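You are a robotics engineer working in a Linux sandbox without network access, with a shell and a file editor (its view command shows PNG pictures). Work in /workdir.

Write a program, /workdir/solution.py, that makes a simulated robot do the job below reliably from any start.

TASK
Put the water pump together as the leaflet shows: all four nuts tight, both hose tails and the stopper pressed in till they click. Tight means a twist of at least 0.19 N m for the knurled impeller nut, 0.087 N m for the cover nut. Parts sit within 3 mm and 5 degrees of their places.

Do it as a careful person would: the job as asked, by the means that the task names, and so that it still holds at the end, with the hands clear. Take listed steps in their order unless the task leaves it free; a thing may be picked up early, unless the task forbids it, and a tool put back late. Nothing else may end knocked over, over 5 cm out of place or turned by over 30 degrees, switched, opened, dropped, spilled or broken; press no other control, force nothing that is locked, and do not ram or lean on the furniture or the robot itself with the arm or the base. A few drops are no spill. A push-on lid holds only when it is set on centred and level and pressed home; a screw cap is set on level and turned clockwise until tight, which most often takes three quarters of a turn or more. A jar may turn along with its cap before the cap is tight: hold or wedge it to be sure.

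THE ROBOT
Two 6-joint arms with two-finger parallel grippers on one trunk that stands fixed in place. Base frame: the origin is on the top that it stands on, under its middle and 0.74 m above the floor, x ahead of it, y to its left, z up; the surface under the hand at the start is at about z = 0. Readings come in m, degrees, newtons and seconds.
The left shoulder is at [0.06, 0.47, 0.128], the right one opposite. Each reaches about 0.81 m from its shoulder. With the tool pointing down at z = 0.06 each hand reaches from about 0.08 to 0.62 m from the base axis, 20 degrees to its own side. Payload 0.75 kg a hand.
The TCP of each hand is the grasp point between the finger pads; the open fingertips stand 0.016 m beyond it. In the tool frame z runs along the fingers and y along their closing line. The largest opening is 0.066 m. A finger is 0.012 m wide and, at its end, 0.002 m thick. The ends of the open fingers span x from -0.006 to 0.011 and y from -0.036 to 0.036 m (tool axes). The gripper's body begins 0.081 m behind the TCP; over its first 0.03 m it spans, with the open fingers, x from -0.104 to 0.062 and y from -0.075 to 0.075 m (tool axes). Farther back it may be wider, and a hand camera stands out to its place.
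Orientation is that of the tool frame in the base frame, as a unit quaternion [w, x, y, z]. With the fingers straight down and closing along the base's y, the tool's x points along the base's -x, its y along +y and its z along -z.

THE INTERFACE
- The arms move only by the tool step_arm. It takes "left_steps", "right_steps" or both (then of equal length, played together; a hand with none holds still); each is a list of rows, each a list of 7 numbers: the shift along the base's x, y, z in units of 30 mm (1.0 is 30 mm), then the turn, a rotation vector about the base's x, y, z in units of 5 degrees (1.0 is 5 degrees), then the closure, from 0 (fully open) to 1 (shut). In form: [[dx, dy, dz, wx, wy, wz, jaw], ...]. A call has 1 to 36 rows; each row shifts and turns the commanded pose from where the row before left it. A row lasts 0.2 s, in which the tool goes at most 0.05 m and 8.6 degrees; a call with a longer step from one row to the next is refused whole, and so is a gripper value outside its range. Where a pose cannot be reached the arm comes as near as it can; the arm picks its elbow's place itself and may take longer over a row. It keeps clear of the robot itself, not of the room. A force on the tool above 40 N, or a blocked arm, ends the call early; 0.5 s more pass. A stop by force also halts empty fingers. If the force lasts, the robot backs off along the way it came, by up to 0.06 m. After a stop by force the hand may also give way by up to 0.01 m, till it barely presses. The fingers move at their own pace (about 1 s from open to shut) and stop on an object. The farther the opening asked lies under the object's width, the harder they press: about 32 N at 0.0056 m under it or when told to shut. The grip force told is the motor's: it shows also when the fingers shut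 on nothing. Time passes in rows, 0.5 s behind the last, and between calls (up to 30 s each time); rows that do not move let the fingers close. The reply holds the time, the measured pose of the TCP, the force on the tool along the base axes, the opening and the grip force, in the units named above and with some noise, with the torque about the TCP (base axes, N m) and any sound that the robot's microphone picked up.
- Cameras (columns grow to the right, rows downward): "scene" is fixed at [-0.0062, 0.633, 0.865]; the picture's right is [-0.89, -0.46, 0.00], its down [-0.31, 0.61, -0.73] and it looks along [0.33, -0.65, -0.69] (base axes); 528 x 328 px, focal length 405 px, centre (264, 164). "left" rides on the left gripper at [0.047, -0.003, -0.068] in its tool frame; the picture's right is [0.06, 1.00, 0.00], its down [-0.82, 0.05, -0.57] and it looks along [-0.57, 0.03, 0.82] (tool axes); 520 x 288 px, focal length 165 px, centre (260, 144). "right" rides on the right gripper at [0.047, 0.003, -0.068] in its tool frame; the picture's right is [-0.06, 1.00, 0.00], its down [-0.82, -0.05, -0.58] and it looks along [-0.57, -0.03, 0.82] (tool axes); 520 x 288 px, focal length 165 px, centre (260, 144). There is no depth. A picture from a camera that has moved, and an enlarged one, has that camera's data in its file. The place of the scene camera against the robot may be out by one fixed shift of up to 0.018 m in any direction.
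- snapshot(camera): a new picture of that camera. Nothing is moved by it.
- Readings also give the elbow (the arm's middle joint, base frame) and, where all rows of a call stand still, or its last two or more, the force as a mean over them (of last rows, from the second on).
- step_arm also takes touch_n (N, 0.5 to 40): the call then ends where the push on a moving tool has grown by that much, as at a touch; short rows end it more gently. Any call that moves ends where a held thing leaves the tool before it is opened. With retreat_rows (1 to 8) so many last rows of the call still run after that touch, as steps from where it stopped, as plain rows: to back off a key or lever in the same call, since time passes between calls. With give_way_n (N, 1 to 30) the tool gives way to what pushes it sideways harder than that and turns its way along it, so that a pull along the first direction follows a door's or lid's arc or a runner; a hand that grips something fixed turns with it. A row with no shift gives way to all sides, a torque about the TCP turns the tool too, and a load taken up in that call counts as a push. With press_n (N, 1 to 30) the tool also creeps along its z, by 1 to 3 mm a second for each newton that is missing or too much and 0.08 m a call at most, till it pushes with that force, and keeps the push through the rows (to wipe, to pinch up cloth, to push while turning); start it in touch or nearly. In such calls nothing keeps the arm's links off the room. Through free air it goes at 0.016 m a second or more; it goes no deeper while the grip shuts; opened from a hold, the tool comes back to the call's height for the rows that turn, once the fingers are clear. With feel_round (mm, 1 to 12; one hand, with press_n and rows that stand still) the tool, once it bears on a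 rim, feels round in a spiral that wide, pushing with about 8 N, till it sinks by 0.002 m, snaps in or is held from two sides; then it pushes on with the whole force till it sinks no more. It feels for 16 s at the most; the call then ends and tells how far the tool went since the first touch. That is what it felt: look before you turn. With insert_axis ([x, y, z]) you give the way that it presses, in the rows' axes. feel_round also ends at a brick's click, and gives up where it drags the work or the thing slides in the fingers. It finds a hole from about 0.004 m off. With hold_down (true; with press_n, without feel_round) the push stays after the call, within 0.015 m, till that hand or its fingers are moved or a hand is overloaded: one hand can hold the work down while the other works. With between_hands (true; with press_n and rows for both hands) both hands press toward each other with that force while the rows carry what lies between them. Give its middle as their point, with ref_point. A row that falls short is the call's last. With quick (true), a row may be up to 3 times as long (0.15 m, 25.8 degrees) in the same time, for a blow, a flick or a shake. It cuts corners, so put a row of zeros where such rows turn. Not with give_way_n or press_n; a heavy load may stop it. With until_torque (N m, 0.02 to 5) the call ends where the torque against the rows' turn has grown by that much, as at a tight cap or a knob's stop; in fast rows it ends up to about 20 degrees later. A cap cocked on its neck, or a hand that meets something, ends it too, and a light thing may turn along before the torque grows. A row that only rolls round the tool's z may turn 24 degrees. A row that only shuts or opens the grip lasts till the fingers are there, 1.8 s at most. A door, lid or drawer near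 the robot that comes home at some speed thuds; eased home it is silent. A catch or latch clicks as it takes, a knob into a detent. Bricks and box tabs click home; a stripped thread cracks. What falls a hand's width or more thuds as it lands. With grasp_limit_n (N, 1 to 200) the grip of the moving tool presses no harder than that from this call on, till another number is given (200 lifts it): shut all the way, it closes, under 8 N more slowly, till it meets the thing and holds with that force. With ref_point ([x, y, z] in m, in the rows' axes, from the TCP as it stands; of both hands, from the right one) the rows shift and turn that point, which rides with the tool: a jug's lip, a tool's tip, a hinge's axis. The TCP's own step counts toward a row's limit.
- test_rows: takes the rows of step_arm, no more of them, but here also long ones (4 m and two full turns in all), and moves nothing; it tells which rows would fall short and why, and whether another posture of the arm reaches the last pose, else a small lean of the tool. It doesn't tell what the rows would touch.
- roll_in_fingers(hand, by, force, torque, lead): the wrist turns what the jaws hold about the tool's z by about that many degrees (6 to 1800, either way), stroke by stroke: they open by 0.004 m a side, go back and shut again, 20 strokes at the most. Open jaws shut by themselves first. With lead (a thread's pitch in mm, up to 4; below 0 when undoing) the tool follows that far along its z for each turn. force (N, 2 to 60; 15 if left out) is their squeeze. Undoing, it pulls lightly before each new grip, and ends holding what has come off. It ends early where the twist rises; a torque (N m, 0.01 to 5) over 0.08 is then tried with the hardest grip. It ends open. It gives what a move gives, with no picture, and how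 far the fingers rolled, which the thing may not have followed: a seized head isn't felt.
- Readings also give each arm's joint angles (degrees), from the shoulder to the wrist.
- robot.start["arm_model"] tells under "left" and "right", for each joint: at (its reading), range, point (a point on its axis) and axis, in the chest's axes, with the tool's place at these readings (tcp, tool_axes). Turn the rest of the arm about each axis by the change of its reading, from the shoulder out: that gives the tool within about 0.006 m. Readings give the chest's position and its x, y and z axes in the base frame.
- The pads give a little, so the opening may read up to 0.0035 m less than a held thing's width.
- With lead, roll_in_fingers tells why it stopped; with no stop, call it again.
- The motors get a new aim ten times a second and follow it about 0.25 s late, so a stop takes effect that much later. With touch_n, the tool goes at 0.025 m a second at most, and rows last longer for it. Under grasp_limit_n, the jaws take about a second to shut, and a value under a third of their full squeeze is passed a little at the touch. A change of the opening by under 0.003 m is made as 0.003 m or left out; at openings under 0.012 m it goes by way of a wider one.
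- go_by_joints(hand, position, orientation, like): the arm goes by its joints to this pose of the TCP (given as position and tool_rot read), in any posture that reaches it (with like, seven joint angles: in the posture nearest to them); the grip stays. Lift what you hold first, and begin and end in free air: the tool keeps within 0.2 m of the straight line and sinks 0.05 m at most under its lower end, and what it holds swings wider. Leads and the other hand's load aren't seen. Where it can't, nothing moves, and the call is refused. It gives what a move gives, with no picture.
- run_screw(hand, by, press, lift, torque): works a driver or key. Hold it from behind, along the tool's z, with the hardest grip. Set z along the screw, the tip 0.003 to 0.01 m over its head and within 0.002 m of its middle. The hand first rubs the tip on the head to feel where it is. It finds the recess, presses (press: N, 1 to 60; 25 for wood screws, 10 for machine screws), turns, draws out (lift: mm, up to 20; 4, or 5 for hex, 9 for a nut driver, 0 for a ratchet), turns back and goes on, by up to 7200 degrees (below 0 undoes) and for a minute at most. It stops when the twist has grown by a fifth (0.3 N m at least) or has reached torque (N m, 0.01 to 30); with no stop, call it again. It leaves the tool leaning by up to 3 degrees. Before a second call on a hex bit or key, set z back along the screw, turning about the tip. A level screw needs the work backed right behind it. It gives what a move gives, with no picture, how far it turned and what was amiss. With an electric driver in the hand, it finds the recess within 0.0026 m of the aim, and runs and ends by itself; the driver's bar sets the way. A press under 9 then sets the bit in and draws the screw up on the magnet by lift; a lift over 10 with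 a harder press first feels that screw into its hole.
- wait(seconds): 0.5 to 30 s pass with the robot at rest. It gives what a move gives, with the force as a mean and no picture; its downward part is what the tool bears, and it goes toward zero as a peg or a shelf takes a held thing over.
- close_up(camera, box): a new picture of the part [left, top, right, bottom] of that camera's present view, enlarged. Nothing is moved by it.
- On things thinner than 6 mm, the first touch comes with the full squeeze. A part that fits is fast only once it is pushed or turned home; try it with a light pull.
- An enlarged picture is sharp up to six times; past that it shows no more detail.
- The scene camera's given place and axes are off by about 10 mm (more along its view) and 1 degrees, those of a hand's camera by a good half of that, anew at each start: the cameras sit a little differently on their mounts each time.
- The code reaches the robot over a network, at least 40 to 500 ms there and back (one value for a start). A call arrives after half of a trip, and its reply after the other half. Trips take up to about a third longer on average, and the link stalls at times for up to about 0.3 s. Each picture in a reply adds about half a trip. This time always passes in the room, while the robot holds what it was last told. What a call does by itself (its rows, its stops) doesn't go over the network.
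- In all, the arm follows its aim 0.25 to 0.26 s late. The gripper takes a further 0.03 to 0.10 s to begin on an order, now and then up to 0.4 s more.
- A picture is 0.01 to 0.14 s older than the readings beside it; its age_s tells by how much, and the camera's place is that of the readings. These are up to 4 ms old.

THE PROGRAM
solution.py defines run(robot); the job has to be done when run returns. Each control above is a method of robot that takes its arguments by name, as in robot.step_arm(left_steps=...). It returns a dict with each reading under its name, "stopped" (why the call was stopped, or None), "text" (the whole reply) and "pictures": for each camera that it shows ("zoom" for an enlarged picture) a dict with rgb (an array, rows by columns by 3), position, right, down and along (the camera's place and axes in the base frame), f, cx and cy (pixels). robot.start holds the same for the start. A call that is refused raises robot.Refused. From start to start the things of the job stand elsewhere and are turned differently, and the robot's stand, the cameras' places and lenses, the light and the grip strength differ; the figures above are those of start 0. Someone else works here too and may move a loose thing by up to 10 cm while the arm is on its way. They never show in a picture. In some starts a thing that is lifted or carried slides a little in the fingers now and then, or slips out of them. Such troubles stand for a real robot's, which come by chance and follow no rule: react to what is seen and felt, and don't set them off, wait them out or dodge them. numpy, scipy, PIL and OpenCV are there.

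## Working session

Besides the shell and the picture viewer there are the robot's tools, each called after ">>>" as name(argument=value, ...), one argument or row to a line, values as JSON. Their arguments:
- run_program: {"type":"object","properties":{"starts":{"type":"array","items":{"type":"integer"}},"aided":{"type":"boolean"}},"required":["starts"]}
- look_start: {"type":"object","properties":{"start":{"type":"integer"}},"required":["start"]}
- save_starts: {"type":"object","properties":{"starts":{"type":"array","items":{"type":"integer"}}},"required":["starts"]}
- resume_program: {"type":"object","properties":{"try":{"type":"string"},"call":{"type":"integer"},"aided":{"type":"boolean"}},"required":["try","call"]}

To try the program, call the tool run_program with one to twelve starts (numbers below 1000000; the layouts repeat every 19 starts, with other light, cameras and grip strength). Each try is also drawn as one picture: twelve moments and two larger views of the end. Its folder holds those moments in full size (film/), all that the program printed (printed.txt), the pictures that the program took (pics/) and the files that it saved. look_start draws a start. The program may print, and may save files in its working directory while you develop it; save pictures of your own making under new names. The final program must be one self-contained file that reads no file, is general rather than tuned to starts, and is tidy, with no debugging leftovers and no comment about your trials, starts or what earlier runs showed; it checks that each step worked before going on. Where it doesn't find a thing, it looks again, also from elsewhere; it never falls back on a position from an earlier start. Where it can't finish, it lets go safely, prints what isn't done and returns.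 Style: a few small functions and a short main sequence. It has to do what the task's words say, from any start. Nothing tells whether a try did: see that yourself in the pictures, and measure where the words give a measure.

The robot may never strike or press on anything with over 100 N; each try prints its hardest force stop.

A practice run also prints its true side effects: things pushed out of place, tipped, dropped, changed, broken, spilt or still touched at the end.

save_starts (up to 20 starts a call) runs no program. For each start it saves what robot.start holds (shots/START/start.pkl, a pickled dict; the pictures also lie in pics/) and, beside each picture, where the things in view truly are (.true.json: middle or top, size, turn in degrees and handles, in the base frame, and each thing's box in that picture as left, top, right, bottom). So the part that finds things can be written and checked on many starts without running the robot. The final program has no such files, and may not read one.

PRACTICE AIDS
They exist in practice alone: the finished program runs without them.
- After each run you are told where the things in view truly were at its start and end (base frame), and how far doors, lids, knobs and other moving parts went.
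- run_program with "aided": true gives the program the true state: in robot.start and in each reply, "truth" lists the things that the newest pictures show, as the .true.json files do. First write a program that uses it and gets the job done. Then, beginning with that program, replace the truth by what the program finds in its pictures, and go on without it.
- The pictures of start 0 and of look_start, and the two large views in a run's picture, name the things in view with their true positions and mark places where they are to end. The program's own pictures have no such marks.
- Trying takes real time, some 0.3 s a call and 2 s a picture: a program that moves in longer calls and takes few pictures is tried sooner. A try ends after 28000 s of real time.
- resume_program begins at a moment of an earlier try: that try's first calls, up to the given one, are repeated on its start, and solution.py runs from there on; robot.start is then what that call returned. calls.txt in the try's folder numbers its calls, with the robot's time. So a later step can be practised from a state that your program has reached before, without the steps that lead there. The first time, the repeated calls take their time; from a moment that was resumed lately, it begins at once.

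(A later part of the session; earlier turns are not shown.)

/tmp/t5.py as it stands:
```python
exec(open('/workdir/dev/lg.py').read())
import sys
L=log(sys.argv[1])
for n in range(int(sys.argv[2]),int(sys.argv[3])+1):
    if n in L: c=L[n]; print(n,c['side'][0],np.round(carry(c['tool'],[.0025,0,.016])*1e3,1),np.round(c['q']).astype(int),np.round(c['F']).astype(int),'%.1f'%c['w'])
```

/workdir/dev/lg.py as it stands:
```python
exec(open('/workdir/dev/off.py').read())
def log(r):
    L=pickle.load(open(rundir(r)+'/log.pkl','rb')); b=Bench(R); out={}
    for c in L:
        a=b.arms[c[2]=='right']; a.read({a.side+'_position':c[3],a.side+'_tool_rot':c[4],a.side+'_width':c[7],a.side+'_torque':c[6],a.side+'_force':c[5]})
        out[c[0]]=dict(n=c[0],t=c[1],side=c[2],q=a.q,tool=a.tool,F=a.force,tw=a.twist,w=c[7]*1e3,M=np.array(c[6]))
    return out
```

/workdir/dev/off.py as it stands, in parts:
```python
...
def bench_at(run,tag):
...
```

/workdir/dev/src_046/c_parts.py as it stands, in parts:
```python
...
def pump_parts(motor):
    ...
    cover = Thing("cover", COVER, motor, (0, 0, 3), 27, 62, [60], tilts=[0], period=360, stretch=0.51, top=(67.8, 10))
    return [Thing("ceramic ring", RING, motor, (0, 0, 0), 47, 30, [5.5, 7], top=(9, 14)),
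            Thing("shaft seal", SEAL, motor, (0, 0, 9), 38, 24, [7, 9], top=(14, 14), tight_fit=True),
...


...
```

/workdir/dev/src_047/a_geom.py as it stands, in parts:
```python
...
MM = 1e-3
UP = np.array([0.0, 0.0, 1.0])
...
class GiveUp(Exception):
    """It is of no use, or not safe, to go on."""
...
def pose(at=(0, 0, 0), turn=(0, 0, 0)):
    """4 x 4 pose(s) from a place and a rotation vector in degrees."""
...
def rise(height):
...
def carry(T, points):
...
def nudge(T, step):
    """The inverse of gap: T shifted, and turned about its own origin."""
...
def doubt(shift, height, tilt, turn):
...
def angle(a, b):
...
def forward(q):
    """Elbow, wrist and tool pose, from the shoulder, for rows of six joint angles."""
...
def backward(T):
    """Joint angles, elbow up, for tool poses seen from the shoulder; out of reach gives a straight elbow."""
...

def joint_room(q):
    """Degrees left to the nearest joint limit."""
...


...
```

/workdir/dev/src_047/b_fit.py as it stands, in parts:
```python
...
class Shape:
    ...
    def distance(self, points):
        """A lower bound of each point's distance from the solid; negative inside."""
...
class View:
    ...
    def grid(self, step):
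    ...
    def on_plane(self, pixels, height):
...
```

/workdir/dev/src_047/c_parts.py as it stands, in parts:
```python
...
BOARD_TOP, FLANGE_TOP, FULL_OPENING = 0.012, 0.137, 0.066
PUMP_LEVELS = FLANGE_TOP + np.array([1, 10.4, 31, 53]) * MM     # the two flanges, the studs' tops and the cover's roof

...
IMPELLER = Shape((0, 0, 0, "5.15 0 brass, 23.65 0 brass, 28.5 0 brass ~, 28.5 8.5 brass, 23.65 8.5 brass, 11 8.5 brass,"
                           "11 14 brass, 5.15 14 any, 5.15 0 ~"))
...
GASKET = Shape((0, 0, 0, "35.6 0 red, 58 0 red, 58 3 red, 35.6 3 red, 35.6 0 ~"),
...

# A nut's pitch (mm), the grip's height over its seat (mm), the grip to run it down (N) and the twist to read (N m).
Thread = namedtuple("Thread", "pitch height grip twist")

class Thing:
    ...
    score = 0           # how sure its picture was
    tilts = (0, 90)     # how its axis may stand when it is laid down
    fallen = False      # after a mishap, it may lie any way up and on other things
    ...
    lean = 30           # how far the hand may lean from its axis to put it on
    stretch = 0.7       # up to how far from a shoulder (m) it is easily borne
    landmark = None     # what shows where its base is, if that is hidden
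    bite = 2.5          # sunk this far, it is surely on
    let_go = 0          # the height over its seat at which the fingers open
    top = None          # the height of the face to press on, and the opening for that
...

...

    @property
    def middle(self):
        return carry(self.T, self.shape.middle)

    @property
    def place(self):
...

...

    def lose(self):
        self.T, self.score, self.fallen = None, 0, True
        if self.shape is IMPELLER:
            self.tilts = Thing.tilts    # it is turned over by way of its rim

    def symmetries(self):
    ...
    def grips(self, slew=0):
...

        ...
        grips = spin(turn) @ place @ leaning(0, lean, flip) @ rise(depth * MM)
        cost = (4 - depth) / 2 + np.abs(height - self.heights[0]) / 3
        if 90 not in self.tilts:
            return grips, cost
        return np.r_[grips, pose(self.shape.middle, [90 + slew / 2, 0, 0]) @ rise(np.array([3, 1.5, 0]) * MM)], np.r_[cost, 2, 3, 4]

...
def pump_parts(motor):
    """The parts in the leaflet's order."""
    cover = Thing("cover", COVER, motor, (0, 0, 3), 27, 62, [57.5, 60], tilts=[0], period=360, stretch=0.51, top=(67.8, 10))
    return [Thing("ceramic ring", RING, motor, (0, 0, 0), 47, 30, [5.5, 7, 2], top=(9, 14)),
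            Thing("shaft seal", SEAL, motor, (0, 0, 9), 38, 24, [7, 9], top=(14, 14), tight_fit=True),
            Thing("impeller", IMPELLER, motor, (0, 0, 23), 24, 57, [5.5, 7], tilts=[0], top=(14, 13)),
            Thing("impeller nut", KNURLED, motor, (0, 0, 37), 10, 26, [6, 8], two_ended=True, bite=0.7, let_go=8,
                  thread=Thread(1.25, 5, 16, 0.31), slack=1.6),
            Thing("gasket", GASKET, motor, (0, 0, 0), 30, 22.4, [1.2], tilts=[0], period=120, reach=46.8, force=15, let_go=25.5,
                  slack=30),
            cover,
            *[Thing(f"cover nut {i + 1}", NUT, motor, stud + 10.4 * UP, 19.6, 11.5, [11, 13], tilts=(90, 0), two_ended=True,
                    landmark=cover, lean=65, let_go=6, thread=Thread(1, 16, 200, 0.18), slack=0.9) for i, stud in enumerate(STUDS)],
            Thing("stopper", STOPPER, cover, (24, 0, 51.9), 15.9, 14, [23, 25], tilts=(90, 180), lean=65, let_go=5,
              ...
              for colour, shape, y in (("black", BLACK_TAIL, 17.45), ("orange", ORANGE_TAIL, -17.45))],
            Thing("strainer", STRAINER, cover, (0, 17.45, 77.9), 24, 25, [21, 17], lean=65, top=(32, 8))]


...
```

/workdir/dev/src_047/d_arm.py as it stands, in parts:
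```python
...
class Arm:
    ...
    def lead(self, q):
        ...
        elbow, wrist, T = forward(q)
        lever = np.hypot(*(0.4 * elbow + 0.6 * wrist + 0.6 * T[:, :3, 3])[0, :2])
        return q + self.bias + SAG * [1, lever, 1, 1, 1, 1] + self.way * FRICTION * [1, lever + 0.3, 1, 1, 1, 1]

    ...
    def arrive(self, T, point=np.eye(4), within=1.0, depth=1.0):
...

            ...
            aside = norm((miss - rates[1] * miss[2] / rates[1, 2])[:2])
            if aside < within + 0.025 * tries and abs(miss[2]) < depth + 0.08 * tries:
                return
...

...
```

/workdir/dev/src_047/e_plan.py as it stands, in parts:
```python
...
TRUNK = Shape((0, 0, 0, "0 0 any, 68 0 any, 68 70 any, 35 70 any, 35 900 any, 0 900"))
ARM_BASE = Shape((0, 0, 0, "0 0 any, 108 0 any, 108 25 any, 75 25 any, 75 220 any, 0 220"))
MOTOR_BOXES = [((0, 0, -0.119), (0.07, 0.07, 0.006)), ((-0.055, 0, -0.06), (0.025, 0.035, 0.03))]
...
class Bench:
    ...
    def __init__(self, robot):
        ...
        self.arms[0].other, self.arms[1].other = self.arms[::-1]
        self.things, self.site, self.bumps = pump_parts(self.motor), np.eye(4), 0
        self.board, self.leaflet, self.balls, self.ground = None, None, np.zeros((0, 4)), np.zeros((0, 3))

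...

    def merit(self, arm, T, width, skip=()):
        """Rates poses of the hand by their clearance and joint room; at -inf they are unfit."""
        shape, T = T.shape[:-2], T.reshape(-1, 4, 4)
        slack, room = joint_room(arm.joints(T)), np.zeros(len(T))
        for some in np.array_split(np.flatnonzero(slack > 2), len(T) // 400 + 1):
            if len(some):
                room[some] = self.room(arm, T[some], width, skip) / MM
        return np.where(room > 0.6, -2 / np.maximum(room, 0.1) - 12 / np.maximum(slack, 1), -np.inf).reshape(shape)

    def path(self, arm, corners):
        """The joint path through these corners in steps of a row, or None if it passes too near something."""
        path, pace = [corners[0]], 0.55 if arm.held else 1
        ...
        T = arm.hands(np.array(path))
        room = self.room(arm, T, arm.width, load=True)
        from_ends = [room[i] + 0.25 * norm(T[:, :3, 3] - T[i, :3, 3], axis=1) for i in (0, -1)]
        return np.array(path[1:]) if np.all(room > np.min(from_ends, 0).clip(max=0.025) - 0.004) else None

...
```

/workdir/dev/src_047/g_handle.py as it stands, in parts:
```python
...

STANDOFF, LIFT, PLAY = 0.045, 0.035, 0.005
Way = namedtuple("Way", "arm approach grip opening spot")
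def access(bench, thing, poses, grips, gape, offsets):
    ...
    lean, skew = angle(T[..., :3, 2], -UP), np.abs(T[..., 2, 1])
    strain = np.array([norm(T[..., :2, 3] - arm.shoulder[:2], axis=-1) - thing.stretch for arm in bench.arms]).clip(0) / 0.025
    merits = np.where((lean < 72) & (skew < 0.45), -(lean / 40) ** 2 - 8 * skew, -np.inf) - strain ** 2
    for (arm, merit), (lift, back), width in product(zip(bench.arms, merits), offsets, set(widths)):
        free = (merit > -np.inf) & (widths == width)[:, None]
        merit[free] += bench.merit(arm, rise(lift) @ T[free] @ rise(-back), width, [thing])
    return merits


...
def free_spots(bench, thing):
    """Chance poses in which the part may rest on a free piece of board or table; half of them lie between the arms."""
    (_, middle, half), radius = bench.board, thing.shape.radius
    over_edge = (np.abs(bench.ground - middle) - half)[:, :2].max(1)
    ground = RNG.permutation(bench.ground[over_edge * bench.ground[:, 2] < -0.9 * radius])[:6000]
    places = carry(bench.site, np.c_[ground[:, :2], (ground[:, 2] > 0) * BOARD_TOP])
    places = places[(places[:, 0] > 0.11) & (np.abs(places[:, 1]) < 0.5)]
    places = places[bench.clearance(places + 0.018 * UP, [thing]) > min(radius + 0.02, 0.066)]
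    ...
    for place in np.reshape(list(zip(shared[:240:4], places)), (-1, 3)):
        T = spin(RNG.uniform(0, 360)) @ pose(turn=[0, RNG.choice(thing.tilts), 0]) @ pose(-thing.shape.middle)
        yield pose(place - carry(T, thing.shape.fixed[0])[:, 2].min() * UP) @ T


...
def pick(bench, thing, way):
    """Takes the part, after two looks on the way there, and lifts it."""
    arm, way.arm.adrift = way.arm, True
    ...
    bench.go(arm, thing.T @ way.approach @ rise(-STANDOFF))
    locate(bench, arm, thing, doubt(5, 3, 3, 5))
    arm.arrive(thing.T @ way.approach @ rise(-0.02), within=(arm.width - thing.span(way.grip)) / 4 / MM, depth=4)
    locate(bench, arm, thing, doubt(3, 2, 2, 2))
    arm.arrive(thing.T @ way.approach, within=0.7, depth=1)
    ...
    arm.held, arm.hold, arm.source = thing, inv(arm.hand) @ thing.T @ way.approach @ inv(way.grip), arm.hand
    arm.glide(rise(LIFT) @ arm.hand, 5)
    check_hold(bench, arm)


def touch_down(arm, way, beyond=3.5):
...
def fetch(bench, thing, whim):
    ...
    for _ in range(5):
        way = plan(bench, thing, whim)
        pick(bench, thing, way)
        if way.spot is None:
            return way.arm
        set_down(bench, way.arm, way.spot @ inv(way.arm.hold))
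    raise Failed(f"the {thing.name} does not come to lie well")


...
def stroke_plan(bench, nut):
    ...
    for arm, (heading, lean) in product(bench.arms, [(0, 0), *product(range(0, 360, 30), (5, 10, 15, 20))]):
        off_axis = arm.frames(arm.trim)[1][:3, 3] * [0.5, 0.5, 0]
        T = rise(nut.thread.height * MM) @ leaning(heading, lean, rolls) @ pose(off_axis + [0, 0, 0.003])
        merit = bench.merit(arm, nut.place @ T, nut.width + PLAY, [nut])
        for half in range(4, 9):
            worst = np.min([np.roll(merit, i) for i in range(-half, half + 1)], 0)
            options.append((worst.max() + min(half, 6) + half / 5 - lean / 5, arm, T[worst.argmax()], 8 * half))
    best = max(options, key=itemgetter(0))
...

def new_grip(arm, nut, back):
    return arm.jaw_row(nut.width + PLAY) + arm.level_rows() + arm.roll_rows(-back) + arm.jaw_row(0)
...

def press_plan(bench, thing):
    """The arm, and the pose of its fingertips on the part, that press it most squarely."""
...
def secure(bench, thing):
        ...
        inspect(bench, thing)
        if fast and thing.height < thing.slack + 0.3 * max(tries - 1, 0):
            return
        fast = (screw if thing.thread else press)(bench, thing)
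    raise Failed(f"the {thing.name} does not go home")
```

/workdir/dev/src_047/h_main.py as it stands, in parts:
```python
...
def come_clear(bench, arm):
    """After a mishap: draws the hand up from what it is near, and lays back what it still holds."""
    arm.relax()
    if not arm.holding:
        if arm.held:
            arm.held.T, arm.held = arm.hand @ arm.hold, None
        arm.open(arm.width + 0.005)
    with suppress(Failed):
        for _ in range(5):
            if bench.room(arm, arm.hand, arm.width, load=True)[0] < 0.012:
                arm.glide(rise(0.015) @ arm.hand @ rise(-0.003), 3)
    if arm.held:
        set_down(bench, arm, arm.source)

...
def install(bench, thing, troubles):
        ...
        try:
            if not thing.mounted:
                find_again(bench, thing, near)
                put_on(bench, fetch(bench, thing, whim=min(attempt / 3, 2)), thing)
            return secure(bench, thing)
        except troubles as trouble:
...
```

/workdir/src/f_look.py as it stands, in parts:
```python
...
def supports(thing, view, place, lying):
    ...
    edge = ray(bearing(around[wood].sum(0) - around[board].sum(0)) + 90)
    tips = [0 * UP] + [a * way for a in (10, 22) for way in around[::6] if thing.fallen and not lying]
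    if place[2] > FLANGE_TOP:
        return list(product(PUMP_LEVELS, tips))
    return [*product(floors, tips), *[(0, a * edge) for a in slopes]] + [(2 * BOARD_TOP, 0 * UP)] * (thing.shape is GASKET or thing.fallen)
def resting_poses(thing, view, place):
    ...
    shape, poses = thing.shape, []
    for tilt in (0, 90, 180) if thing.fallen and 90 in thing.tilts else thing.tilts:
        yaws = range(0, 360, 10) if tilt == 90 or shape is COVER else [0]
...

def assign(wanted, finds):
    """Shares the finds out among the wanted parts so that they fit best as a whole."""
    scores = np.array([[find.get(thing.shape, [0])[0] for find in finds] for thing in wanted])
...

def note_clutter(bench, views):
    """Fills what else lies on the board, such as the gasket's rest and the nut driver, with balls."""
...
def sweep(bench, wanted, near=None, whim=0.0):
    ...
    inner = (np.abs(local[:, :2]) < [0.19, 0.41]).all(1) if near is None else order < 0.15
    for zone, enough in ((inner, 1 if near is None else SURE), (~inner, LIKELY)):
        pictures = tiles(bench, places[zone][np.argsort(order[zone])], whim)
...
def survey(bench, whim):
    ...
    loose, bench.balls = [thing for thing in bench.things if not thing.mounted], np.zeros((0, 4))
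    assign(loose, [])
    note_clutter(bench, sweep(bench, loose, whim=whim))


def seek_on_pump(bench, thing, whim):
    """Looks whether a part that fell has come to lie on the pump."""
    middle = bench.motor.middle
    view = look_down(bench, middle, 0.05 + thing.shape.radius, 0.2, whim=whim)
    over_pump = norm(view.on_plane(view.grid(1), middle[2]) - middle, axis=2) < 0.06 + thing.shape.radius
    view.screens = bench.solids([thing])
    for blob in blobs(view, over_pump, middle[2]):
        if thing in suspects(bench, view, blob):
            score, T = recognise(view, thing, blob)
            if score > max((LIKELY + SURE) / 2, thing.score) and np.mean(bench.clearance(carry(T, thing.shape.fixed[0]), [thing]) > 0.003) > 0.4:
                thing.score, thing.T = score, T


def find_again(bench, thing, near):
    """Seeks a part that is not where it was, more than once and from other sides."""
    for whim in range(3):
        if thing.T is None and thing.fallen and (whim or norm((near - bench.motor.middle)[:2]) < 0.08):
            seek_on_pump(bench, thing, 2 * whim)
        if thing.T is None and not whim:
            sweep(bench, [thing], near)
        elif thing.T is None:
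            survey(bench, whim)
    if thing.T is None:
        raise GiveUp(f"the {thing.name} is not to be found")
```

```bash
cd /workdir && for d in runs/047_*; do awk -v d=${d##*start} '/seek_on_pump/{f=1;next} f&&/recognise/{print d,$0;next} {f=0}' $d/trace.txt; done | sed -E 's/ +/ /g' | cut -c1-120; grep -h -A3 "DROP" runs/047_start86/trace.txt | grep DROP; W=130 dev/tr 95 1255 1310 "touch_down|release|come_clear" | cut -c1-200; grep -h "TEXT" runs/047_start95/trace.txt | tail -3 | cut -c1-260; grep -h "TEXT" runs/047_start90/trace.txt | head -3 | cut -c1-260; python3 /tmp/t5.py 95 1259 1261; python3 /tmp/t5.py 95 1305 1306; python3 /tmp/t5.py 90 334 335; python3 /tmp/t5.py 90 429 430
```

```text
86 741 recognise cover nut 1 [ 362.3 -102.8] 255 2 0.47 [ 347.4 -100.6 174.7] true[ -13 145 -158] tilt 90/79
86 741 recognise cover nut 1 [325.1 -31. ] 254 2 0.36 [306.6 -38.4 198.3] true[ 27 82 -181] tilt 90/86
86 741 recognise cover nut 1 [325.2 -61.7] 249 2 0.36 [306.7 -61.1 198.3] true[ 27 105 -181] tilt 90/88
86 763 recognise cover nut 1 [274.4 -77.8] 300 2 0.32 [270.8 -80. 177.3] true[ -86 76 -172] tilt 90/20
86 763 recognise cover nut 1 [332.8 -32.3] 244 2 0.41 [308.5 -38.1 197.3] true[ 26 82 -180] tilt 90/88
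86 763 recognise cover nut 1 [332.9 -63.4] 240 2 0.41 [310.8 -60.5 197.5] true[ 23 104 -180] tilt 90/88
86 763 recognise cover nut 1 [ 347.9 -104.8] 84 2 0.33 [ 355.8 -108.3 141.5] true[ -22 152 -124] tilt 90/99
88 247 recognise ceramic ring [296.7 -31. ] 718 2 0.56 [301.4 -25.3 142.3] true[-3 0 -1] tilt 180/175
88 556 recognise impeller [256.7 -21.4] 2453 5 0.34 [260.3 -26.7 154.7] true[-7 4 2] tilt 137/166
88 884 recognise impeller [256.1 -21. ] 2484 5 0.35 [260.2 -25. 148.9] true[-7 2 8] tilt 137/165
92 222 recognise ceramic ring [342. 67.9] 701 2 0.61 [341. 67.1 142.1] true[ 1 0 -1] tilt 180/173
92 378 recognise shaft seal [328.4 53.8] 633 2 0.55 [327.8 53.2 156.4] true[ -69 110 -137] tilt 0/9
94 938 recognise cover nut 3 [230.4 -35.8] 342 2 0.35 [218.8 -34.2 200.4] true[ 37 77 -43] tilt 180/20
94 938 recognise cover nut 3 [283.8 -11.1] 237 2 0.42 [258. -12.8 197.2] true[ -2 56 -40] tilt 180/88
94 938 recognise cover nut 3 [283.5 19.9] 237 2 0.39 [260.6 10.5 197. ] true[ -5 33 -40] tilt 180/84
95 836 recognise cover nut 2 [ 304.5 -122.2] 305 2 0.39 [ 311.5 -136.3 200.3] true[ 68 -13 -43] tilt 180/2
95 836 recognise cover nut 2 [ 301.1 -199.6] 290 2 0.30 [ 301.7 -197.5 178.2] true[ 78 48 -21] tilt 180/9
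95 836 recognise cover nut 2 [ 303.8 -152. ] 247 2 0.50 [ 312.1 -160.1 198.4] true[ 68 11 -41] tilt 180/83
95 836 recognise cover nut 2 [ 380.3 -143.6] 120 2 0.39 [ 377.1 -146.3 157.8] true[ 3 -3 -1] tilt 180/0
95 856 recognise cover nut 2 [ 304.4 -122.2] 309 2 0.38 [ 311.5 -134.3 200.2] true[ 69 -15 -43] tilt 180/9
95 856 recognise cover nut 2 [ 301.2 -200.1] 298 2 0.33 [ 307.5 -196.3 199.5] true[ 73 47 -42] tilt 180/11
95 856 recognise cover nut 2 [ 303.6 -151.9] 249 2 0.50 [ 308.3 -160. 198.4] true[ 72 11 -41] tilt 180/78
95 880 recognise cover nut 2 [ 323.3 -129.9] 240 2 0.42 [ 306.5 -135.3 198.2] true[ 73 -14 -41] tilt 180/88
95 880 recognise cover nut 2 [ 324.2 -160.7] 229 2 0.43 [ 307.5 -157.9 197.7] true[ 73 9 -41] tilt 180/90
 223   DROP ceramic ring [ 355.9 -141.8  163.1]
 291   DROP shaft seal [453.5  -9.6 148. ]
 574   DROP gasket [334.9  10.2 208.5]
 640   DROP cover [ 367.4 -286.9  160.4]
 732   DROP cover nut 1 [351.3 -38.3 392.6]
1314   DROP black hose tail [ 387.1 -103.7  251.3]
1255 see_on_seat r stopper 0.95 [0 -0.2 0.1 -0.4 0.1] true[2 -3 0] tilt 0/0
1255 CK 10 t 3057.1 real 3568
1255 #### black hose tail
1255 plan black hose tail 0 right lean 45/45 tip [2.8 0 18.2] open 38
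1255 pick black hose tail
1259 sight r black hose tail 24 0.72 [0.3 -0.9 0.7 -0.5 -0.8] true[-1 1 0] tilt 90/90
1260 TEXT right hand out of reach, approached as far as the arm can: row 3 (row 3: the arm would meet the robot's body; short by 0
1260 !! play Failed('the right hand lost its hold or fell short')
1269 sweep [171.3 -347.7 13.6]
1273 examine [173.3 -348.6] 803 2 0
1275 recognise black hose tail [175.8 -350.8] 603 2 0.68 [171.1 -346.8 13.1] true[-1 0 1] tilt 90/90
1275 recognise strainer [175.8 -350.8] 603 2 0.30 [172.5 -346.6 15] true[197 70 13] tilt 0/103
1275 plan black hose tail 0.333 right lean 45/45 tip [-2.8 0 18.2] open 38
1275 pick black hose tail
1280 sight r black hose tail 24 0.71 [0.1 -0.9 0.6 -0.1 -0.4] true[-1 1 0] tilt 90/90
1289 !! arrive Failed('the right hand does not get to its place')
1293 sweep [171.2 -347.7 13.5]
1297 examine [171.7 -346.9] 777 2 0
1300 recognise black hose tail [169.7 -345.8] 715 2 0.60 [170.9 -347.6 13.4] true[-1 1 1] tilt 90/90
1300 plan black hose tail 0.667 right lean 46/45 tip [1.4 0 19.6] open 38
1300 pick black hose tail
1305 sight r black hose tail 24 0.71 [0.4 -0.1 0.2 0.4 -0.3] true[-1 1 0] tilt 90/90
1306 TEXT right hand out of reach, approached as far as the arm can: row 8 (row 8: the arm would meet the robot's body; short by 0
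1306 !! play Failed('the right hand lost its hold or fell short')
1310 sweep [171.3 -347.7 13.6]
1427  TEXT right hand out of reach, approached as far as the arm can: row 4 (row 4: the arm would meet the robot's body; short by 0.003 m and 0.0 degrees) 
1449  TEXT right hand out of reach, approached as far as the arm can: row 7 (row 7: the arm would meet the robot's body; short by 0.003 m and 0.0 degrees) 
1515   TEXT heard: snap 
 335  TEXT left hand out of reach, approached as far as the arm can: row 4 (row 4: the arm would meet the robot's body; short by 0.007 m and 1.0 degrees) 
 430  TEXT left hand out of reach, approached as far as the arm can: row 3 (row 3: the arm would meet the robot's body; short by 0.007 m and 1.0 degrees) 
1247   TEXT heard: snap 
1260 r [ 151.8 -339.1   39.9] [101   6 137 -33  73 -30] [-2  2  4] 37.4
1261 l [276.1 514.3 302.5] [ 12 -22  93   0  94   0] [4 0 3] 15.2
1306 r [ 151.9 -338.2   40.3] [101   8 136 -33  74 -30] [-2  2  5] 37.4
334 l [149.7 344.8  52.1] [-45 -12 135  -7  66 -37] [-1  0 -2] 66.1
335 l [146.8 346.4  53.5] [-45 -12 135  -7  67 -37] [ 4 -2 -2] 66.1
429 l [149.9 344.6  54.2] [-45 -13 135  -7  66 -37] [-1  0 -1] 66.1
430 l [145.9 346.7  55.5] [-45 -13 135  -7  68 -37] [ 3 -2 -2] 66.1
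```

```bash
cd /workdir && cat > /tmp/t6.py <<'E'
exec(open('/workdir/dev/lg.py').read())
for st,tag,ns in (('95','10',[1260,1306,1322,1343,1427,1449]),('90','2',[335,430])):
    b=bench_at(st,tag); L=log(st)
    for n in ns:
        c=L[n]; a=b.arms[c['side']=='right']; H=c['tool']@nudge(np.eye(4),TIP); q=backward(pose(-a.shoulder)@c['tool'])[0]; e,w,_=forward(q)
        P=hand_points(c['w']*MM); W=carry(H,P[:,:3])-a.shoulder*[1,1,0]; d=ARM_BASE.distance(W)-P[:,3]; i=np.argsort(d)[:3]
        print(st,n,np.round(a.shoulder*1e3),np.round(q),'wrist r,z',np.round([norm(w[0,:2])*1e3,(w[0,2]+.128)*1e3]),[(np.round(P[k,:3]*1e3).tolist(),round(norm(W[k,:2])*1e3),round(W[k,2]*1e3),round(d[k]*1e3)) for k in i])
E
python3 /tmp/t6.py; ls runs/047_start90/film; python3 -c "
import cv2
a=cv2.imread('/workdir/start0/pics/000_scene.png'); cv2.imwrite('/tmp/v.png',cv2.resize(a,None,fx=1.5,fy=1.5))"
```

```text
95 1260 [  60. -470.  128.] [101.   6. 137. -33.  73. -30.] wrist r,z [213. 192.] [([30.0, 75.0, -97.0], 91, 132, 6), ([0.0, 75.0, -97.0], 100, 111, 15), ([30.0, 75.0, -130.0], 102, 155, 17)]
95 1306 [  60. -470.  128.] [101.   7. 136. -33.  74. -30.] wrist r,z [218. 190.] [([30.0, 75.0, -97.0], 94, 132, 9), ([0.0, 75.0, -97.0], 103, 111, 18), ([30.0, 75.0, -130.0], 106, 155, 21)]
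95 1322 [  60. -470.  128.] [ 99.   6. 137. -35.  73. 150.] wrist r,z [212. 190.] [([-38.0, -75.0, -97.0], 92, 134, 7), ([-38.0, -75.0, -130.0], 101, 157, 16), ([0.0, -75.0, -97.0], 101, 107, 16)]
95 1343 [  60. -470.  128.] [101.   7. 136. -33.  74. -29.] wrist r,z [216. 191.] [([30.0, 75.0, -97.0], 94, 132, 9), ([0.0, 75.0, -97.0], 103, 111, 18), ([30.0, 75.0, -130.0], 105, 155, 20)]
95 1427 [  60. -470.  128.] [101.   7. 136. -33.  74. -30.] wrist r,z [216. 191.] [([30.0, 75.0, -97.0], 94, 132, 9), ([0.0, 75.0, -97.0], 103, 111, 18), ([30.0, 75.0, -130.0], 105, 156, 20)]
95 1449 [  60. -470.  128.] [ 99.   7. 137. -34.  73. 150.] wrist r,z [212. 189.] [([-38.0, -75.0, -97.0], 91, 134, 6), ([-38.0, -75.0, -130.0], 100, 157, 15), ([0.0, -75.0, -97.0], 101, 106, 16)]
90 335 [ 60. 470. 128.] [-45. -12. 135.  -7.  67. -37.] wrist r,z [188. 264.] [([30.0, 75.0, -97.0], 98, 156, 13), ([30.0, 75.0, -130.0], 104, 189, 19), ([20.0, 68.0, -75.0], 105, 133, 24)]
90 430 [ 60. 470. 128.] [-45. -13. 135.  -7.  68. -37.] wrist r,z [186. 266.] [([30.0, 75.0, -97.0], 96, 158, 11), ([30.0, 75.0, -130.0], 103, 190, 18), ([20.0, 68.0, -75.0], 104, 134, 23)]
00_0s.png
01_58s.png
02_169s.png
03_270s.png
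04_534s.png
05_819s.png
06_1121s.png
07_1381s.png
08_1897s.png
09_2335s.png
10_3031s.png
11_3222s.png
```

```bash
cd /workdir && cat > /tmp/t7.py <<'E'
exec(open('/workdir/dev/lg.py').read())
import sys,re,glob
def ch(v): 
    v=int(round(v)); return '0123456789'[min(v,9)] if v>=0 else '.abcdefghi'[min(-v,9)]
for d in sorted(glob.glob('/workdir/runs/%s_*'%sys.argv[1])):
    st=d.split('/')[-1]
    try: L=log(st)
    except Exception: continue
    T=open(d+'/trace.txt').read().split('\n')
    for i,l in enumerate(T):
        if 'tighten' in l and sys.argv[2] in l and '!!' not in l:
            a=int(l.split()[0]); e=next((x for x in T[i+1:] if ' = ' in x or '!!' in x),None)
            if e is None: continue
            b=int(e.split()[0])
            sp=[x for x in T[:i] if 'stroke_plan' in x][-1]; s0=[x for x in T[:i] if 'arrive' in x][-1]; n0=int(s0.split()[0])
            P=[carry(inv(L[n]['tool']),carry(L[n0]['tool'],[0,0,.016]))*1e3 for n in range(n0+2,b) if n in L]; k=a-n0-1
            print(st[9:],''.join(sp.split()[4:6])[:2],'x',''.join(ch(p[0]) for p in P[:k:2]),''.join(ch(p[0]) for p in P[k:k+30:2]),'y',''.join(ch(p[1]) for p in P[:k:2]),''.join(ch(p[1]) for p in P[k:k+30:2]))
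E
OMP_NUM_THREADS=1 python3 /tmp/t7.py 047 cover
```

```text
86 1r x aaa0010a00111aa1001 111012112 y 0000000000000000000 000a00000
86 2l x 010110101111111000111 100000000 y 111111111111111111111 001000a01
86 3r x 11011111021101111121120 22121111 y 00000000000000000000000 a00a0aa0
87 1l x a0100110a121110110022f 00 y a100000000a0aaaa0aaaa0 aa
87 2l x 2132222222222222112111 111212222211 y 0000000000000000000000 aa0aa0aa0ba0
87 3r x 2222111211211112121112222 111011011 y 2222222222222222222222222 012011012
90 1l x aaaaaaa0aa0aaa00a0 000000aaa0aaaab y 111111111100111100 a00a00000000000
90 2l x 1222212223323322332222 22121 y 1111111111111111111222 a0000
90 3r x 0a00000a00000000100000 000000aaa y 1111111111111111111111 001001001
91 1r x a1a0b0100110010000213 001110000 y 111111111111011111010 000000000
91 2l x 10001011212222212212212 111aaa0aa y 11111111111111111111111 a01a01001
91 3r x 00112111212211211222 111111111001111 y 11111111111111111111 001001001001001
93 1r x abbbbccbcacbcbbabbbbaaa0 bcce y 101000000100000000000000 a0aa
93 1r x  bd y  ba
93 1l x  000 y  aa0
93 1l x  0a000 y  a0aaa
93 2l x a0100000011111111111011 00100000 y 01101111111111111111111 00100001
93 3r x 011011111111111111222 111111212111212 y 000000000001111111111 a00a00a00a00a00
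94 1l x aa00000000a000a00baa 0a00a00a0 y 11110000000000000000 ba0ba0baa
94 2l x 12111111110001010201111 110011000 y 11111111101111111111111 a00000a01
94 3r x 011222222222222222111 221111221 y 111111111111111111111 a01a01a01
95 1r x 00baa0aa0aaaaaaa0a 000000000aaaa00 y 111111111111111111 a00a00a00a00a00
95 2r x 00111101111111111 111111111000100 y 11111111111111111 000a00000000000
95 3r x 1112112222122222222 2112111 y 1111110011111111111 a00a0a0
96 1l x 000a0aa0ab0a001aaa0fdf bcaa y 1110010001001001101000 a0aa
96 2l x 110111011111111111111011 101110111111000 y 111111111111111111111111 a01a00001a01a00
96 3r x 0a01120111101211011211 012111111001001 y 1111111101111111111111 001a00001001001
```

```bash
cd /workdir && cp -r src dev/src_047b && cat > /tmp/e1.py <<'E'
exec(open('/workdir/dev/sub.py').read())
# --- nuts
sub('''# A nut's pitch (mm), the grip's height over its seat (mm), the grip to run it down (N) and the twist to read (N m).
Thread = namedtuple("Thread", "pitch height grip twist")''',
'''# A nut's pitch, the grip's height over its seat (mm), the longest stroke, the grip to run it down (N), its twist when tight (N m).
Thread = namedtuple("Thread", "pitch height stroke grip twist")''')
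sub("Thread(1.25, 5, 16, 0.31)","Thread(1.25, 5, 40, 16, 0.19)")
sub("Thread(1, 16, 200, 0.18)","Thread(1, 16, 48, 200, 0.087)")
sub("[:3, 3] * [0.5, 0.5, 0]","[:3, 3] * [0.25, 0.25, 0]")
sub("for half in range(4, 9):","for half in range(4, nut.thread.stroke // 8 + 1):")
sub("worst.max() + min(half, 6) + half / 5 - lean / 5","worst.max() + 1.2 * half - lean / 5")
s=open('/workdir/src/g_handle.py').read()
a=s.index('def new_grip('); b=s.index('def press_plan(')
s=s[:a]+'''def creep(arm):
    """How far (mm) the hand has crept off its aim, across the fingers."""
    return abs(carry(inv(arm.hand), arm.hands(arm.aim)[0, :3, 3])[0]) / MM


def new_grip(arm, nut, back):
    """Rows that let go of the nut, roll back and shut again. A hand that has crept off it first comes at it anew."""
    if creep(arm) > 3:
        aim = arm.hands(arm.aim)[0]
        arm.open(nut.width + PLAY)
        arm.glide(rise(0.012) @ aim)
        arm.arrive(aim, within=0.7)
    return arm.jaw_row(nut.width + PLAY) + arm.level_rows() + arm.roll_rows(-back) + arm.jaw_row(0)


def tighten(arm, nut, stroke):
    """Turns the nut on in small steps with the hardest grip; tells whether three strokes have well passed its twist.

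    What the fingers add by binding as they roll is taken off the reading. A stroke ends as they begin to skid."""
    turned, firm = stroke, []
    while len(firm) < 20 and sum(firm[-4:]) < 3:
        rows, peak = new_grip(arm, nut, turned), 0
        for turned in range(8, stroke + 1, 8):
            share = (turn(arm, nut, rows + arm.roll_rows(8), 200) - (turned - 8) / 800) / nut.thread.twist
            rows, peak = [], max(peak, share)
            if share > 2.2 or peak > max(1.45, share + 0.4) or creep(arm) > 4:
                break
        firm.append(peak > 1.45)
    arm.play(arm.jaw_row(nut.width + PLAY) + arm.roll_rows(stroke / 2 - turned))
    return sum(firm[-4:]) >= 3


def screw(bench, nut):
    """Runs a nut that stands on its thread down by short strokes; tells whether it then got tight.

    Each stroke turns it a fifth more than the hand rolls, as the fingers square up its flats."""
    arm, middle, stroke = stroke_plan(bench, nut)
    arm.open(nut.width + 0.015)
    home = close_in(bench, arm, nut, middle)
    arm.open(nut.width + PLAY + 0.002)
    arm.arrive(home, within=0.7)
    arm.play(arm.roll_rows(stroke / 2))
    for left in range(int((nut.height + 1.2) / nut.thread.pitch * 360 / (1.2 * stroke)), 0, -1):
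        twist = turn(arm, nut, new_grip(arm, nut, stroke) + arm.roll_rows(stroke), nut.thread.grip)
        if left < 15 and (twist > 0.21 or creep(arm) > 3):
            break
    tight = tighten(arm, nut, stroke)
    arm.glide(rise(0.035) @ home, 5)
    return tight


'''+s[b:]
open('/workdir/src/g_handle.py','w').write(s)
# --- the gasket under the cover
sub('''    landmark = None     # what shows where its base is, if that is hidden
''','''    landmark = None     # what shows where its base is, if that is hidden
    bears_on = ()       # what it takes down to the seat with it
''')
sub('''    cover = Thing("cover", COVER, motor, (0, 0, 3), 27, 62, [57.5, 60], tilts=[0], period=360, stretch=0.51, top=(67.8, 10))
''','''    gasket = Thing("gasket", GASKET, motor, (0, 0, 0), 30, 22.4, [1.2], period=120, reach=46.8, force=15, let_go=25.5, slack=30)
    cover = Thing("cover", COVER, motor, (0, 0, 3), 27, 62, [57.5, 60], period=360, lever=0.445, bears_on=[gasket], top=(67.8, 10))
''')
sub('''            Thing("gasket", GASKET, motor, (0, 0, 0), 30, 22.4, [1.2], tilts=[0], period=120, reach=46.8, force=15, let_go=25.5,
                  slack=30),
            cover,
''','''            gasket, cover,
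''')
sub('''        if fast and thing.height < thing.slack + 0.3 * max(tries - 1, 0):
            return
''','''        if fast and thing.height < thing.slack + 0.3 * max(tries - 1, 0):
            for under in thing.bears_on:
                under.T = under.place
            return
''')
# --- tilts
sub("    tilts = (0, 90)     # how its axis may stand when it is laid down","    tilts = [0]         # how its axis may stand when it is laid down")
sub('38, 24, [7, 9], top=(14, 14)','38, 24, [7, 9], tilts=(0, 90), top=(14, 14)')
sub('[5.5, 7], tilts=[0], top','[5.5, 7], top')
sub('[6, 8], two_ended=True','[6, 8], tilts=(0, 90), two_ended=True')
sub('[21, 17], lean=65','[21, 17], tilts=(0, 90), lean=65')
sub('''        if self.shape is IMPELLER:
            self.tilts = Thing.tilts    # it is turned over by way of its rim
''','')
sub('''        cost = (4 - depth) / 2 + np.abs(height - self.heights[0]) / 3
        if 90 not in self.tilts:
''','''        end_on = (lean == 30 - flip / 3) * (self.lean > 30)     # the camera would not see how a slender part is tipped
        cost = (4 - depth) / 2 + np.abs(height - self.heights[0]) / 3 + 2 * end_on
        if self.period > 15:
''')
sub("if thing.fallen and 90 in thing.tilts else","if thing.fallen and thing.period <= 15 else")
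sub("(lean < 72) & (skew","(lean < 78) & (skew")
sub('''    """Chance poses in which the part may rest on a free piece of board or table; half of them lie between the arms."""
    (_, middle, half), radius = bench.board, thing.shape.radius
''','''    """Chance poses in which the part may rest on a free piece of board or table; half of them lie between the arms.

    A flat part that lies on its head cannot be swung all the way round. It is let go at a slant, to topple onto its foot."""
    (_, middle, half), radius = bench.board, thing.shape.radius
    tilts, height = ([TOPPLE], LIFT) if thing.on_its_head else (thing.tilts, 0)
''')
sub('''RNG.choice(thing.tilts), 0]) @ pose(-thing.shape.middle)
        yield pose(place - carry(T, thing.shape.fixed[0])[:, 2].min() * UP) @ T''','''RNG.choice(tilts), 0]) @ pose(-thing.shape.middle)
        yield pose(place + (height - carry(T, thing.shape.fixed[0])[:, 2].min()) * UP) @ T''')
sub("STANDOFF, LIFT, PLAY = 0.045, 0.035, 0.005","STANDOFF, LIFT, PLAY, TOPPLE = 0.045, 0.035, 0.005, 60")
sub('''    def lose(self):''','''    @property
    def on_its_head(self):
        return 90 not in self.tilts and angle(self.T[:3, 2], UP) > 125

    def lose(self):''')
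sub('''        way = plan(bench, thing, whim)
        pick(bench, thing, way)
        if way.spot is None:
            return way.arm
        set_down(bench, way.arm, way.spot @ inv(way.arm.hold))
''','''        way, topples = plan(bench, thing, whim), thing.on_its_head
        pick(bench, thing, way)
        if way.spot is None:
            return way.arm
        set_down(bench, way.arm, way.spot @ inv(way.arm.hold))
        if topples:
            thing.lose()
            find_again(bench, thing, way.spot[:3, 3])
''')
# --- the cover's weight
sub("    stretch = 0.7       # up to how far from a shoulder (m) it is easily borne","    lever = 0.7         # up to which lever (m) a shoulder bears it with ease")
sub('''def joint_room(q):''','''def lever(q):
    """How far out from the shoulder the weight of an arm with a heavy load acts."""
    elbow, wrist, T = forward(q)
    return norm((0.2 * elbow + 0.3 * wrist + 0.5 * T[:, :3, 3])[:, :2], axis=1)


def joint_room(q):''')
sub('''        lever = np.hypot(*(0.4 * elbow + 0.6 * wrist + 0.6 * T[:, :3, 3])[0, :2])
        return q + self.bias + SAG * [1, lever, 1, 1, 1, 1] + self.way * FRICTION * [1, lever + 0.3, 1, 1, 1, 1]''',
'''        load = np.hypot(*(0.4 * elbow + 0.6 * wrist + 0.6 * T[:, :3, 3])[0, :2])
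        return q + self.bias + SAG * [1, load, 1, 1, 1, 1] + self.way * FRICTION * [1, load + 0.3, 1, 1, 1, 1]''')
sub('''    strain = np.array([norm(T[..., :2, 3] - arm.shoulder[:2], axis=-1) - thing.stretch for arm in bench.arms]).clip(0) / 0.025
    merits = np.where((lean < 78) & (skew < 0.45), -(lean / 40) ** 2 - 8 * skew, -np.inf) - strain ** 2
''','''    balked = sum(norm(((T - tried) @ rise(-0.06))[..., :3, 3], axis=-1) < 0.025 for tried in bench.balked)
    merits = np.array([np.where((lean < 78) & (skew < 0.45), -(lean / 40) ** 2 - 8 * skew - 4 * balked, -np.inf)] * 2)
''')
sub("rise(-back), width, [thing])","rise(-back), width, [thing], thing.lever)")
sub('''    def merit(self, arm, T, width, skip=()):
        """Rates poses of the hand by their clearance and joint room; at -inf they are unfit."""
        shape, T = T.shape[:-2], T.reshape(-1, 4, 4)
        slack, room = joint_room(arm.joints(T)), np.zeros(len(T))
''','''    def merit(self, arm, T, width, skip=(), easy_lever=Thing.lever):
        """Rates poses of the hand by their clearance, joint room and strain; at -inf they are unfit."""
        shape, T = T.shape[:-2], T.reshape(-1, 4, 4)
        q, room = arm.joints(T), np.zeros(len(T))
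        slack, strain = joint_room(q), (lever(q) - easy_lever).clip(0) / 0.025
''')
sub("- 12 / np.maximum(slack, 1), -np.inf)","- 12 / np.maximum(slack, 1) - strain ** 3, -np.inf)")
sub('''        room = self.room(arm, T, arm.width, load=True)
        from_ends''','''        room, levers = self.room(arm, T, arm.width, load=True), lever(path)
        if arm.held and levers.max() > max(arm.held.lever + 0.02, *levers[[0, -1]]) + 0.008:
            return None
        from_ends''')
sub("or None if it passes too near something.","or None if it passes too near something or too far out.")
sub("self.things, self.site, self.bumps = pump_parts(self.motor), np.eye(4), 0","self.things, self.site, self.bumps, self.balked = pump_parts(self.motor), np.eye(4), 0, []")
sub('''    locate(bench, arm, thing, doubt(5, 3, 3, 5))
''','''    locate(bench, arm, thing, doubt(5, 3, 3, 5))
    bench.balked.append(thing.T @ way.approach)
''')
sub('''    arm.glide(rise(LIFT) @ arm.hand, 5)
    check_hold(bench, arm)
''','''    arm.glide(rise(LIFT) @ arm.hand, 5)
    check_hold(bench, arm)
    bench.balked.pop()
''')
sub('"""Takes the part, after two looks on the way there, and lifts it."""','"""Takes the part, after two looks on the way there, and lifts it. A grip that fails is shunned from then on."""')
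sub('75 25 any, 75 220 any, 0 220','75 25 any, 75 85 any, 98 85 any, 98 235 any, 0 235')
sub("abs(miss[2]) < depth + 0.08 * tries:","abs(miss[2]) < depth + 0.08 * tries + max(self.force[2] - 5, 0) / 4:")
# --- on the pump
sub("PUMP_LEVELS = FLANGE_TOP + np.array([1, 10.4, 31, 53]) * MM     # the two flanges, the studs' tops and the cover's roof",
    "PUMP_LEVELS = FLANGE_TOP + np.array([1, 10.4, 31]) * MM     # the two flanges and the studs' tops")
sub("for a in (10, 22) for way","for a in (10, 22, 40) for way")
sub("return list(product(PUMP_LEVELS, tips))","return list(product(PUMP_LEVELS[:2 + (radius > 0.025)], tips))")
s=open('/workdir/src/f_look.py').read()
a=s.index('def seek_on_pump(')
s=s[:a]+'''def seek_on_pump(bench, thing, whim):
    """Looks whether a part that fell has come to lie on the pump, beside those that are mounted."""
    middle, thing.score = bench.motor.middle, LIKELY if whim else SURE
    view = look_down(bench, middle, 0.05 + thing.shape.radius, 0.2, whim=whim)
    over_pump = norm(view.on_plane(view.grid(1), middle[2]) - middle, axis=2) < 0.06 + thing.shape.radius
    view.screens, taken = bench.solids([thing]), [middle] + [t.middle for t in bench.things if t.mounted]
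    for blob in blobs(view, over_pump, middle[2]):
        if thing in suspects(bench, view, blob):
            score, T = recognise(view, thing, blob)
            apart = thing.shape.radius > 0.025 or norm((taken - carry(T, thing.shape.middle))[:, :2], axis=1).min() > 0.008
            if score > thing.score and apart and np.mean(bench.clearance(carry(T, thing.shape.fixed[0]), [thing]) > 0.003) > 0.4:
                thing.score, thing.T = score, T


def find_again(bench, thing, near):
    """Seeks a part that is not where it was, more than once and from other sides."""
    for whim in range(3):
        if thing.T is None and thing.fallen and (whim or norm((near - bench.motor.middle)[:2]) < 0.08):
            seek_on_pump(bench, thing, 2 * whim)
        if thing.T is None and not whim:
            sweep(bench, [thing], near)
        elif thing.T is None:
            survey(bench, whim)
    if thing.T is None:
        raise GiveUp(f"the {thing.name} is not to be found")
'''
open('/workdir/src/f_look.py','w').write(s)
sub('''    assign(loose, [])
    note_clutter''','''    note_clutter''')
sub('''    for zone, enough in ((inner''','''    assign(wanted, finds)
    for zone, enough in ((inner''')
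sub('''            if not thing.mounted:
                find_again(bench, thing, near)''','''            if not thing.mounted:
                if attempt in (4, 7):
                    survey(bench, whim=1)
                find_again(bench, thing, near)''')
sub('''    if arm.held:
        set_down(bench, arm, arm.source)
''','''    if arm.held:
        with suppress(Failed, GiveUp):
            set_down(bench, arm, arm.source)
    if arm.held:
        for _ in range(80):
            if bench.room(arm, arm.hand, arm.width, load=True)[0] > 0.003 and arm.force[2] < 12:
                arm.sink(4)
        release(arm)
''')
sub('and lays back what it still holds."""','and lays what it still holds back, or else straight down."""')
E
python3 /tmp/e1.py && cat dev/plantest.py && python3 dev/build.py dev - && ls pics | head
```

```text
exec(open('dev/off.py').read())
exec(open('dev/dbg.py').read().split('class Counted')[0])
class R: start=START0
TN={'ceramic ring':'ceramic seal ring','shaft seal':'sprung shaft seal','impeller':'brass impeller','impeller nut':'knurled impeller nut','gasket':'pump gasket','cover':'pump cover','cover nut':'cover nut','black hose tail':'black hose tail','orange hose tail':'orange hose tail','stopper':'priming stopper','strainer':'inlet strainer'}
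TR=pickle.load(open('dev/truths.pkl','rb'))
def setup(k):
    b=Bench(R); truth=list(TR[k]); m=[t for t in truth if t['name']=='pump motor'][0]['centre']
    b.motor.T=pose([m[0],m[1],FLANGE_TOP]); b.site=pose([m[0],m[1],0]); b.board=(b.site,(0.145,0,0),(0.275,0.35,BOARD_TOP)); b.leaflet=(b.site@pose([.218,.13,BOARD_TOP],[0,24,0]),(0.1,0,0.15),(0.1,0.22,0.16))
    g=np.array(list(product(np.arange(-.128,.2,.004),np.arange(-.348,.35,.004),[1.]))); w=np.array(list(product(np.arange(.07-m[0],-.134,.004),np.arange(-.348,.35,.004),[-1.]))); b.ground=np.r_[g,w]
    B=[(0.07+x,0.245+y,0.018,0.006) for x in(-.03,.03) for y in np.arange(-.06,.061,.006)]+[(0.17,y,0.027,0.016) for y in np.arange(-.175,-.09,.01)]+[(0.17,y,0.02,0.008) for y in np.arange(-.31,-.18,.008)]
    b.balls=np.array(B)+[m[0],m[1],0,0]
    for th in b.things:
        c=[t for t in truth if t['name']==TN[th.name.rstrip('123 ')]]
        if not c: continue
        t=c[0]; truth.remove(t)
        Rr=spin(t['yaw']+90)@pose(turn=[0,t['tilt'],0]); th.T=pose(t['centre'])@Rr@pose(-th.shape.middle)
        if 5<t['tilt']<80:
            c=np.array(t['centre'])-[m[0],m[1],0]; out=np.array([-1,0,0.]) if abs(c[0]+.13)<abs(abs(c[1])-.35) else np.array([0,np.sign(c[1]),0.])
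            if t['tilt']<60: th.T=pose(t['centre'])@pose(turn=np.cross(UP,out)*t['tilt'])@spin(t['yaw']+90)@pose(-th.shape.middle)
    return b
def job(k):
    b=setup(k); s='%2d '%k
    for th in b.things:
        t0=time.time()
        if th.T is not None:
          try:
            for leg in range(4):
                a,ap,g,op,spot=plan(b,th,0); s+=f"{'E'*int(abs(g[2,1])>.7)}{'n'*int(op-th.span(g)<.01)}{'s'*int(not np.allclose(ap,g))}{a.side[0]}{angle((th.T@g)[:3,2],-UP):.0f}/{angle(((th.place if spot is None else spot)@g)[:3,2],-UP):.0f}"
                if spot is None: break
                th.T=spot; s+='>' if th.shape is not COVER else '>%d,%d>'%tuple(spot[:2,3]*100)
          except Failed as e: s+='FAIL'
        if time.time()-t0>8: s+=f'({time.time()-t0:.0f}s)'
        s+=' | '; th.T=th.place; th.mounted=True
    print(s,flush=True)
if __name__=='__main__':
    cv2.setNumThreads(1)
    from multiprocessing import Pool
    Pool(2).map(job,[int(a) for a in sys.argv[1:]] or range(19),1)
1864 lines
```

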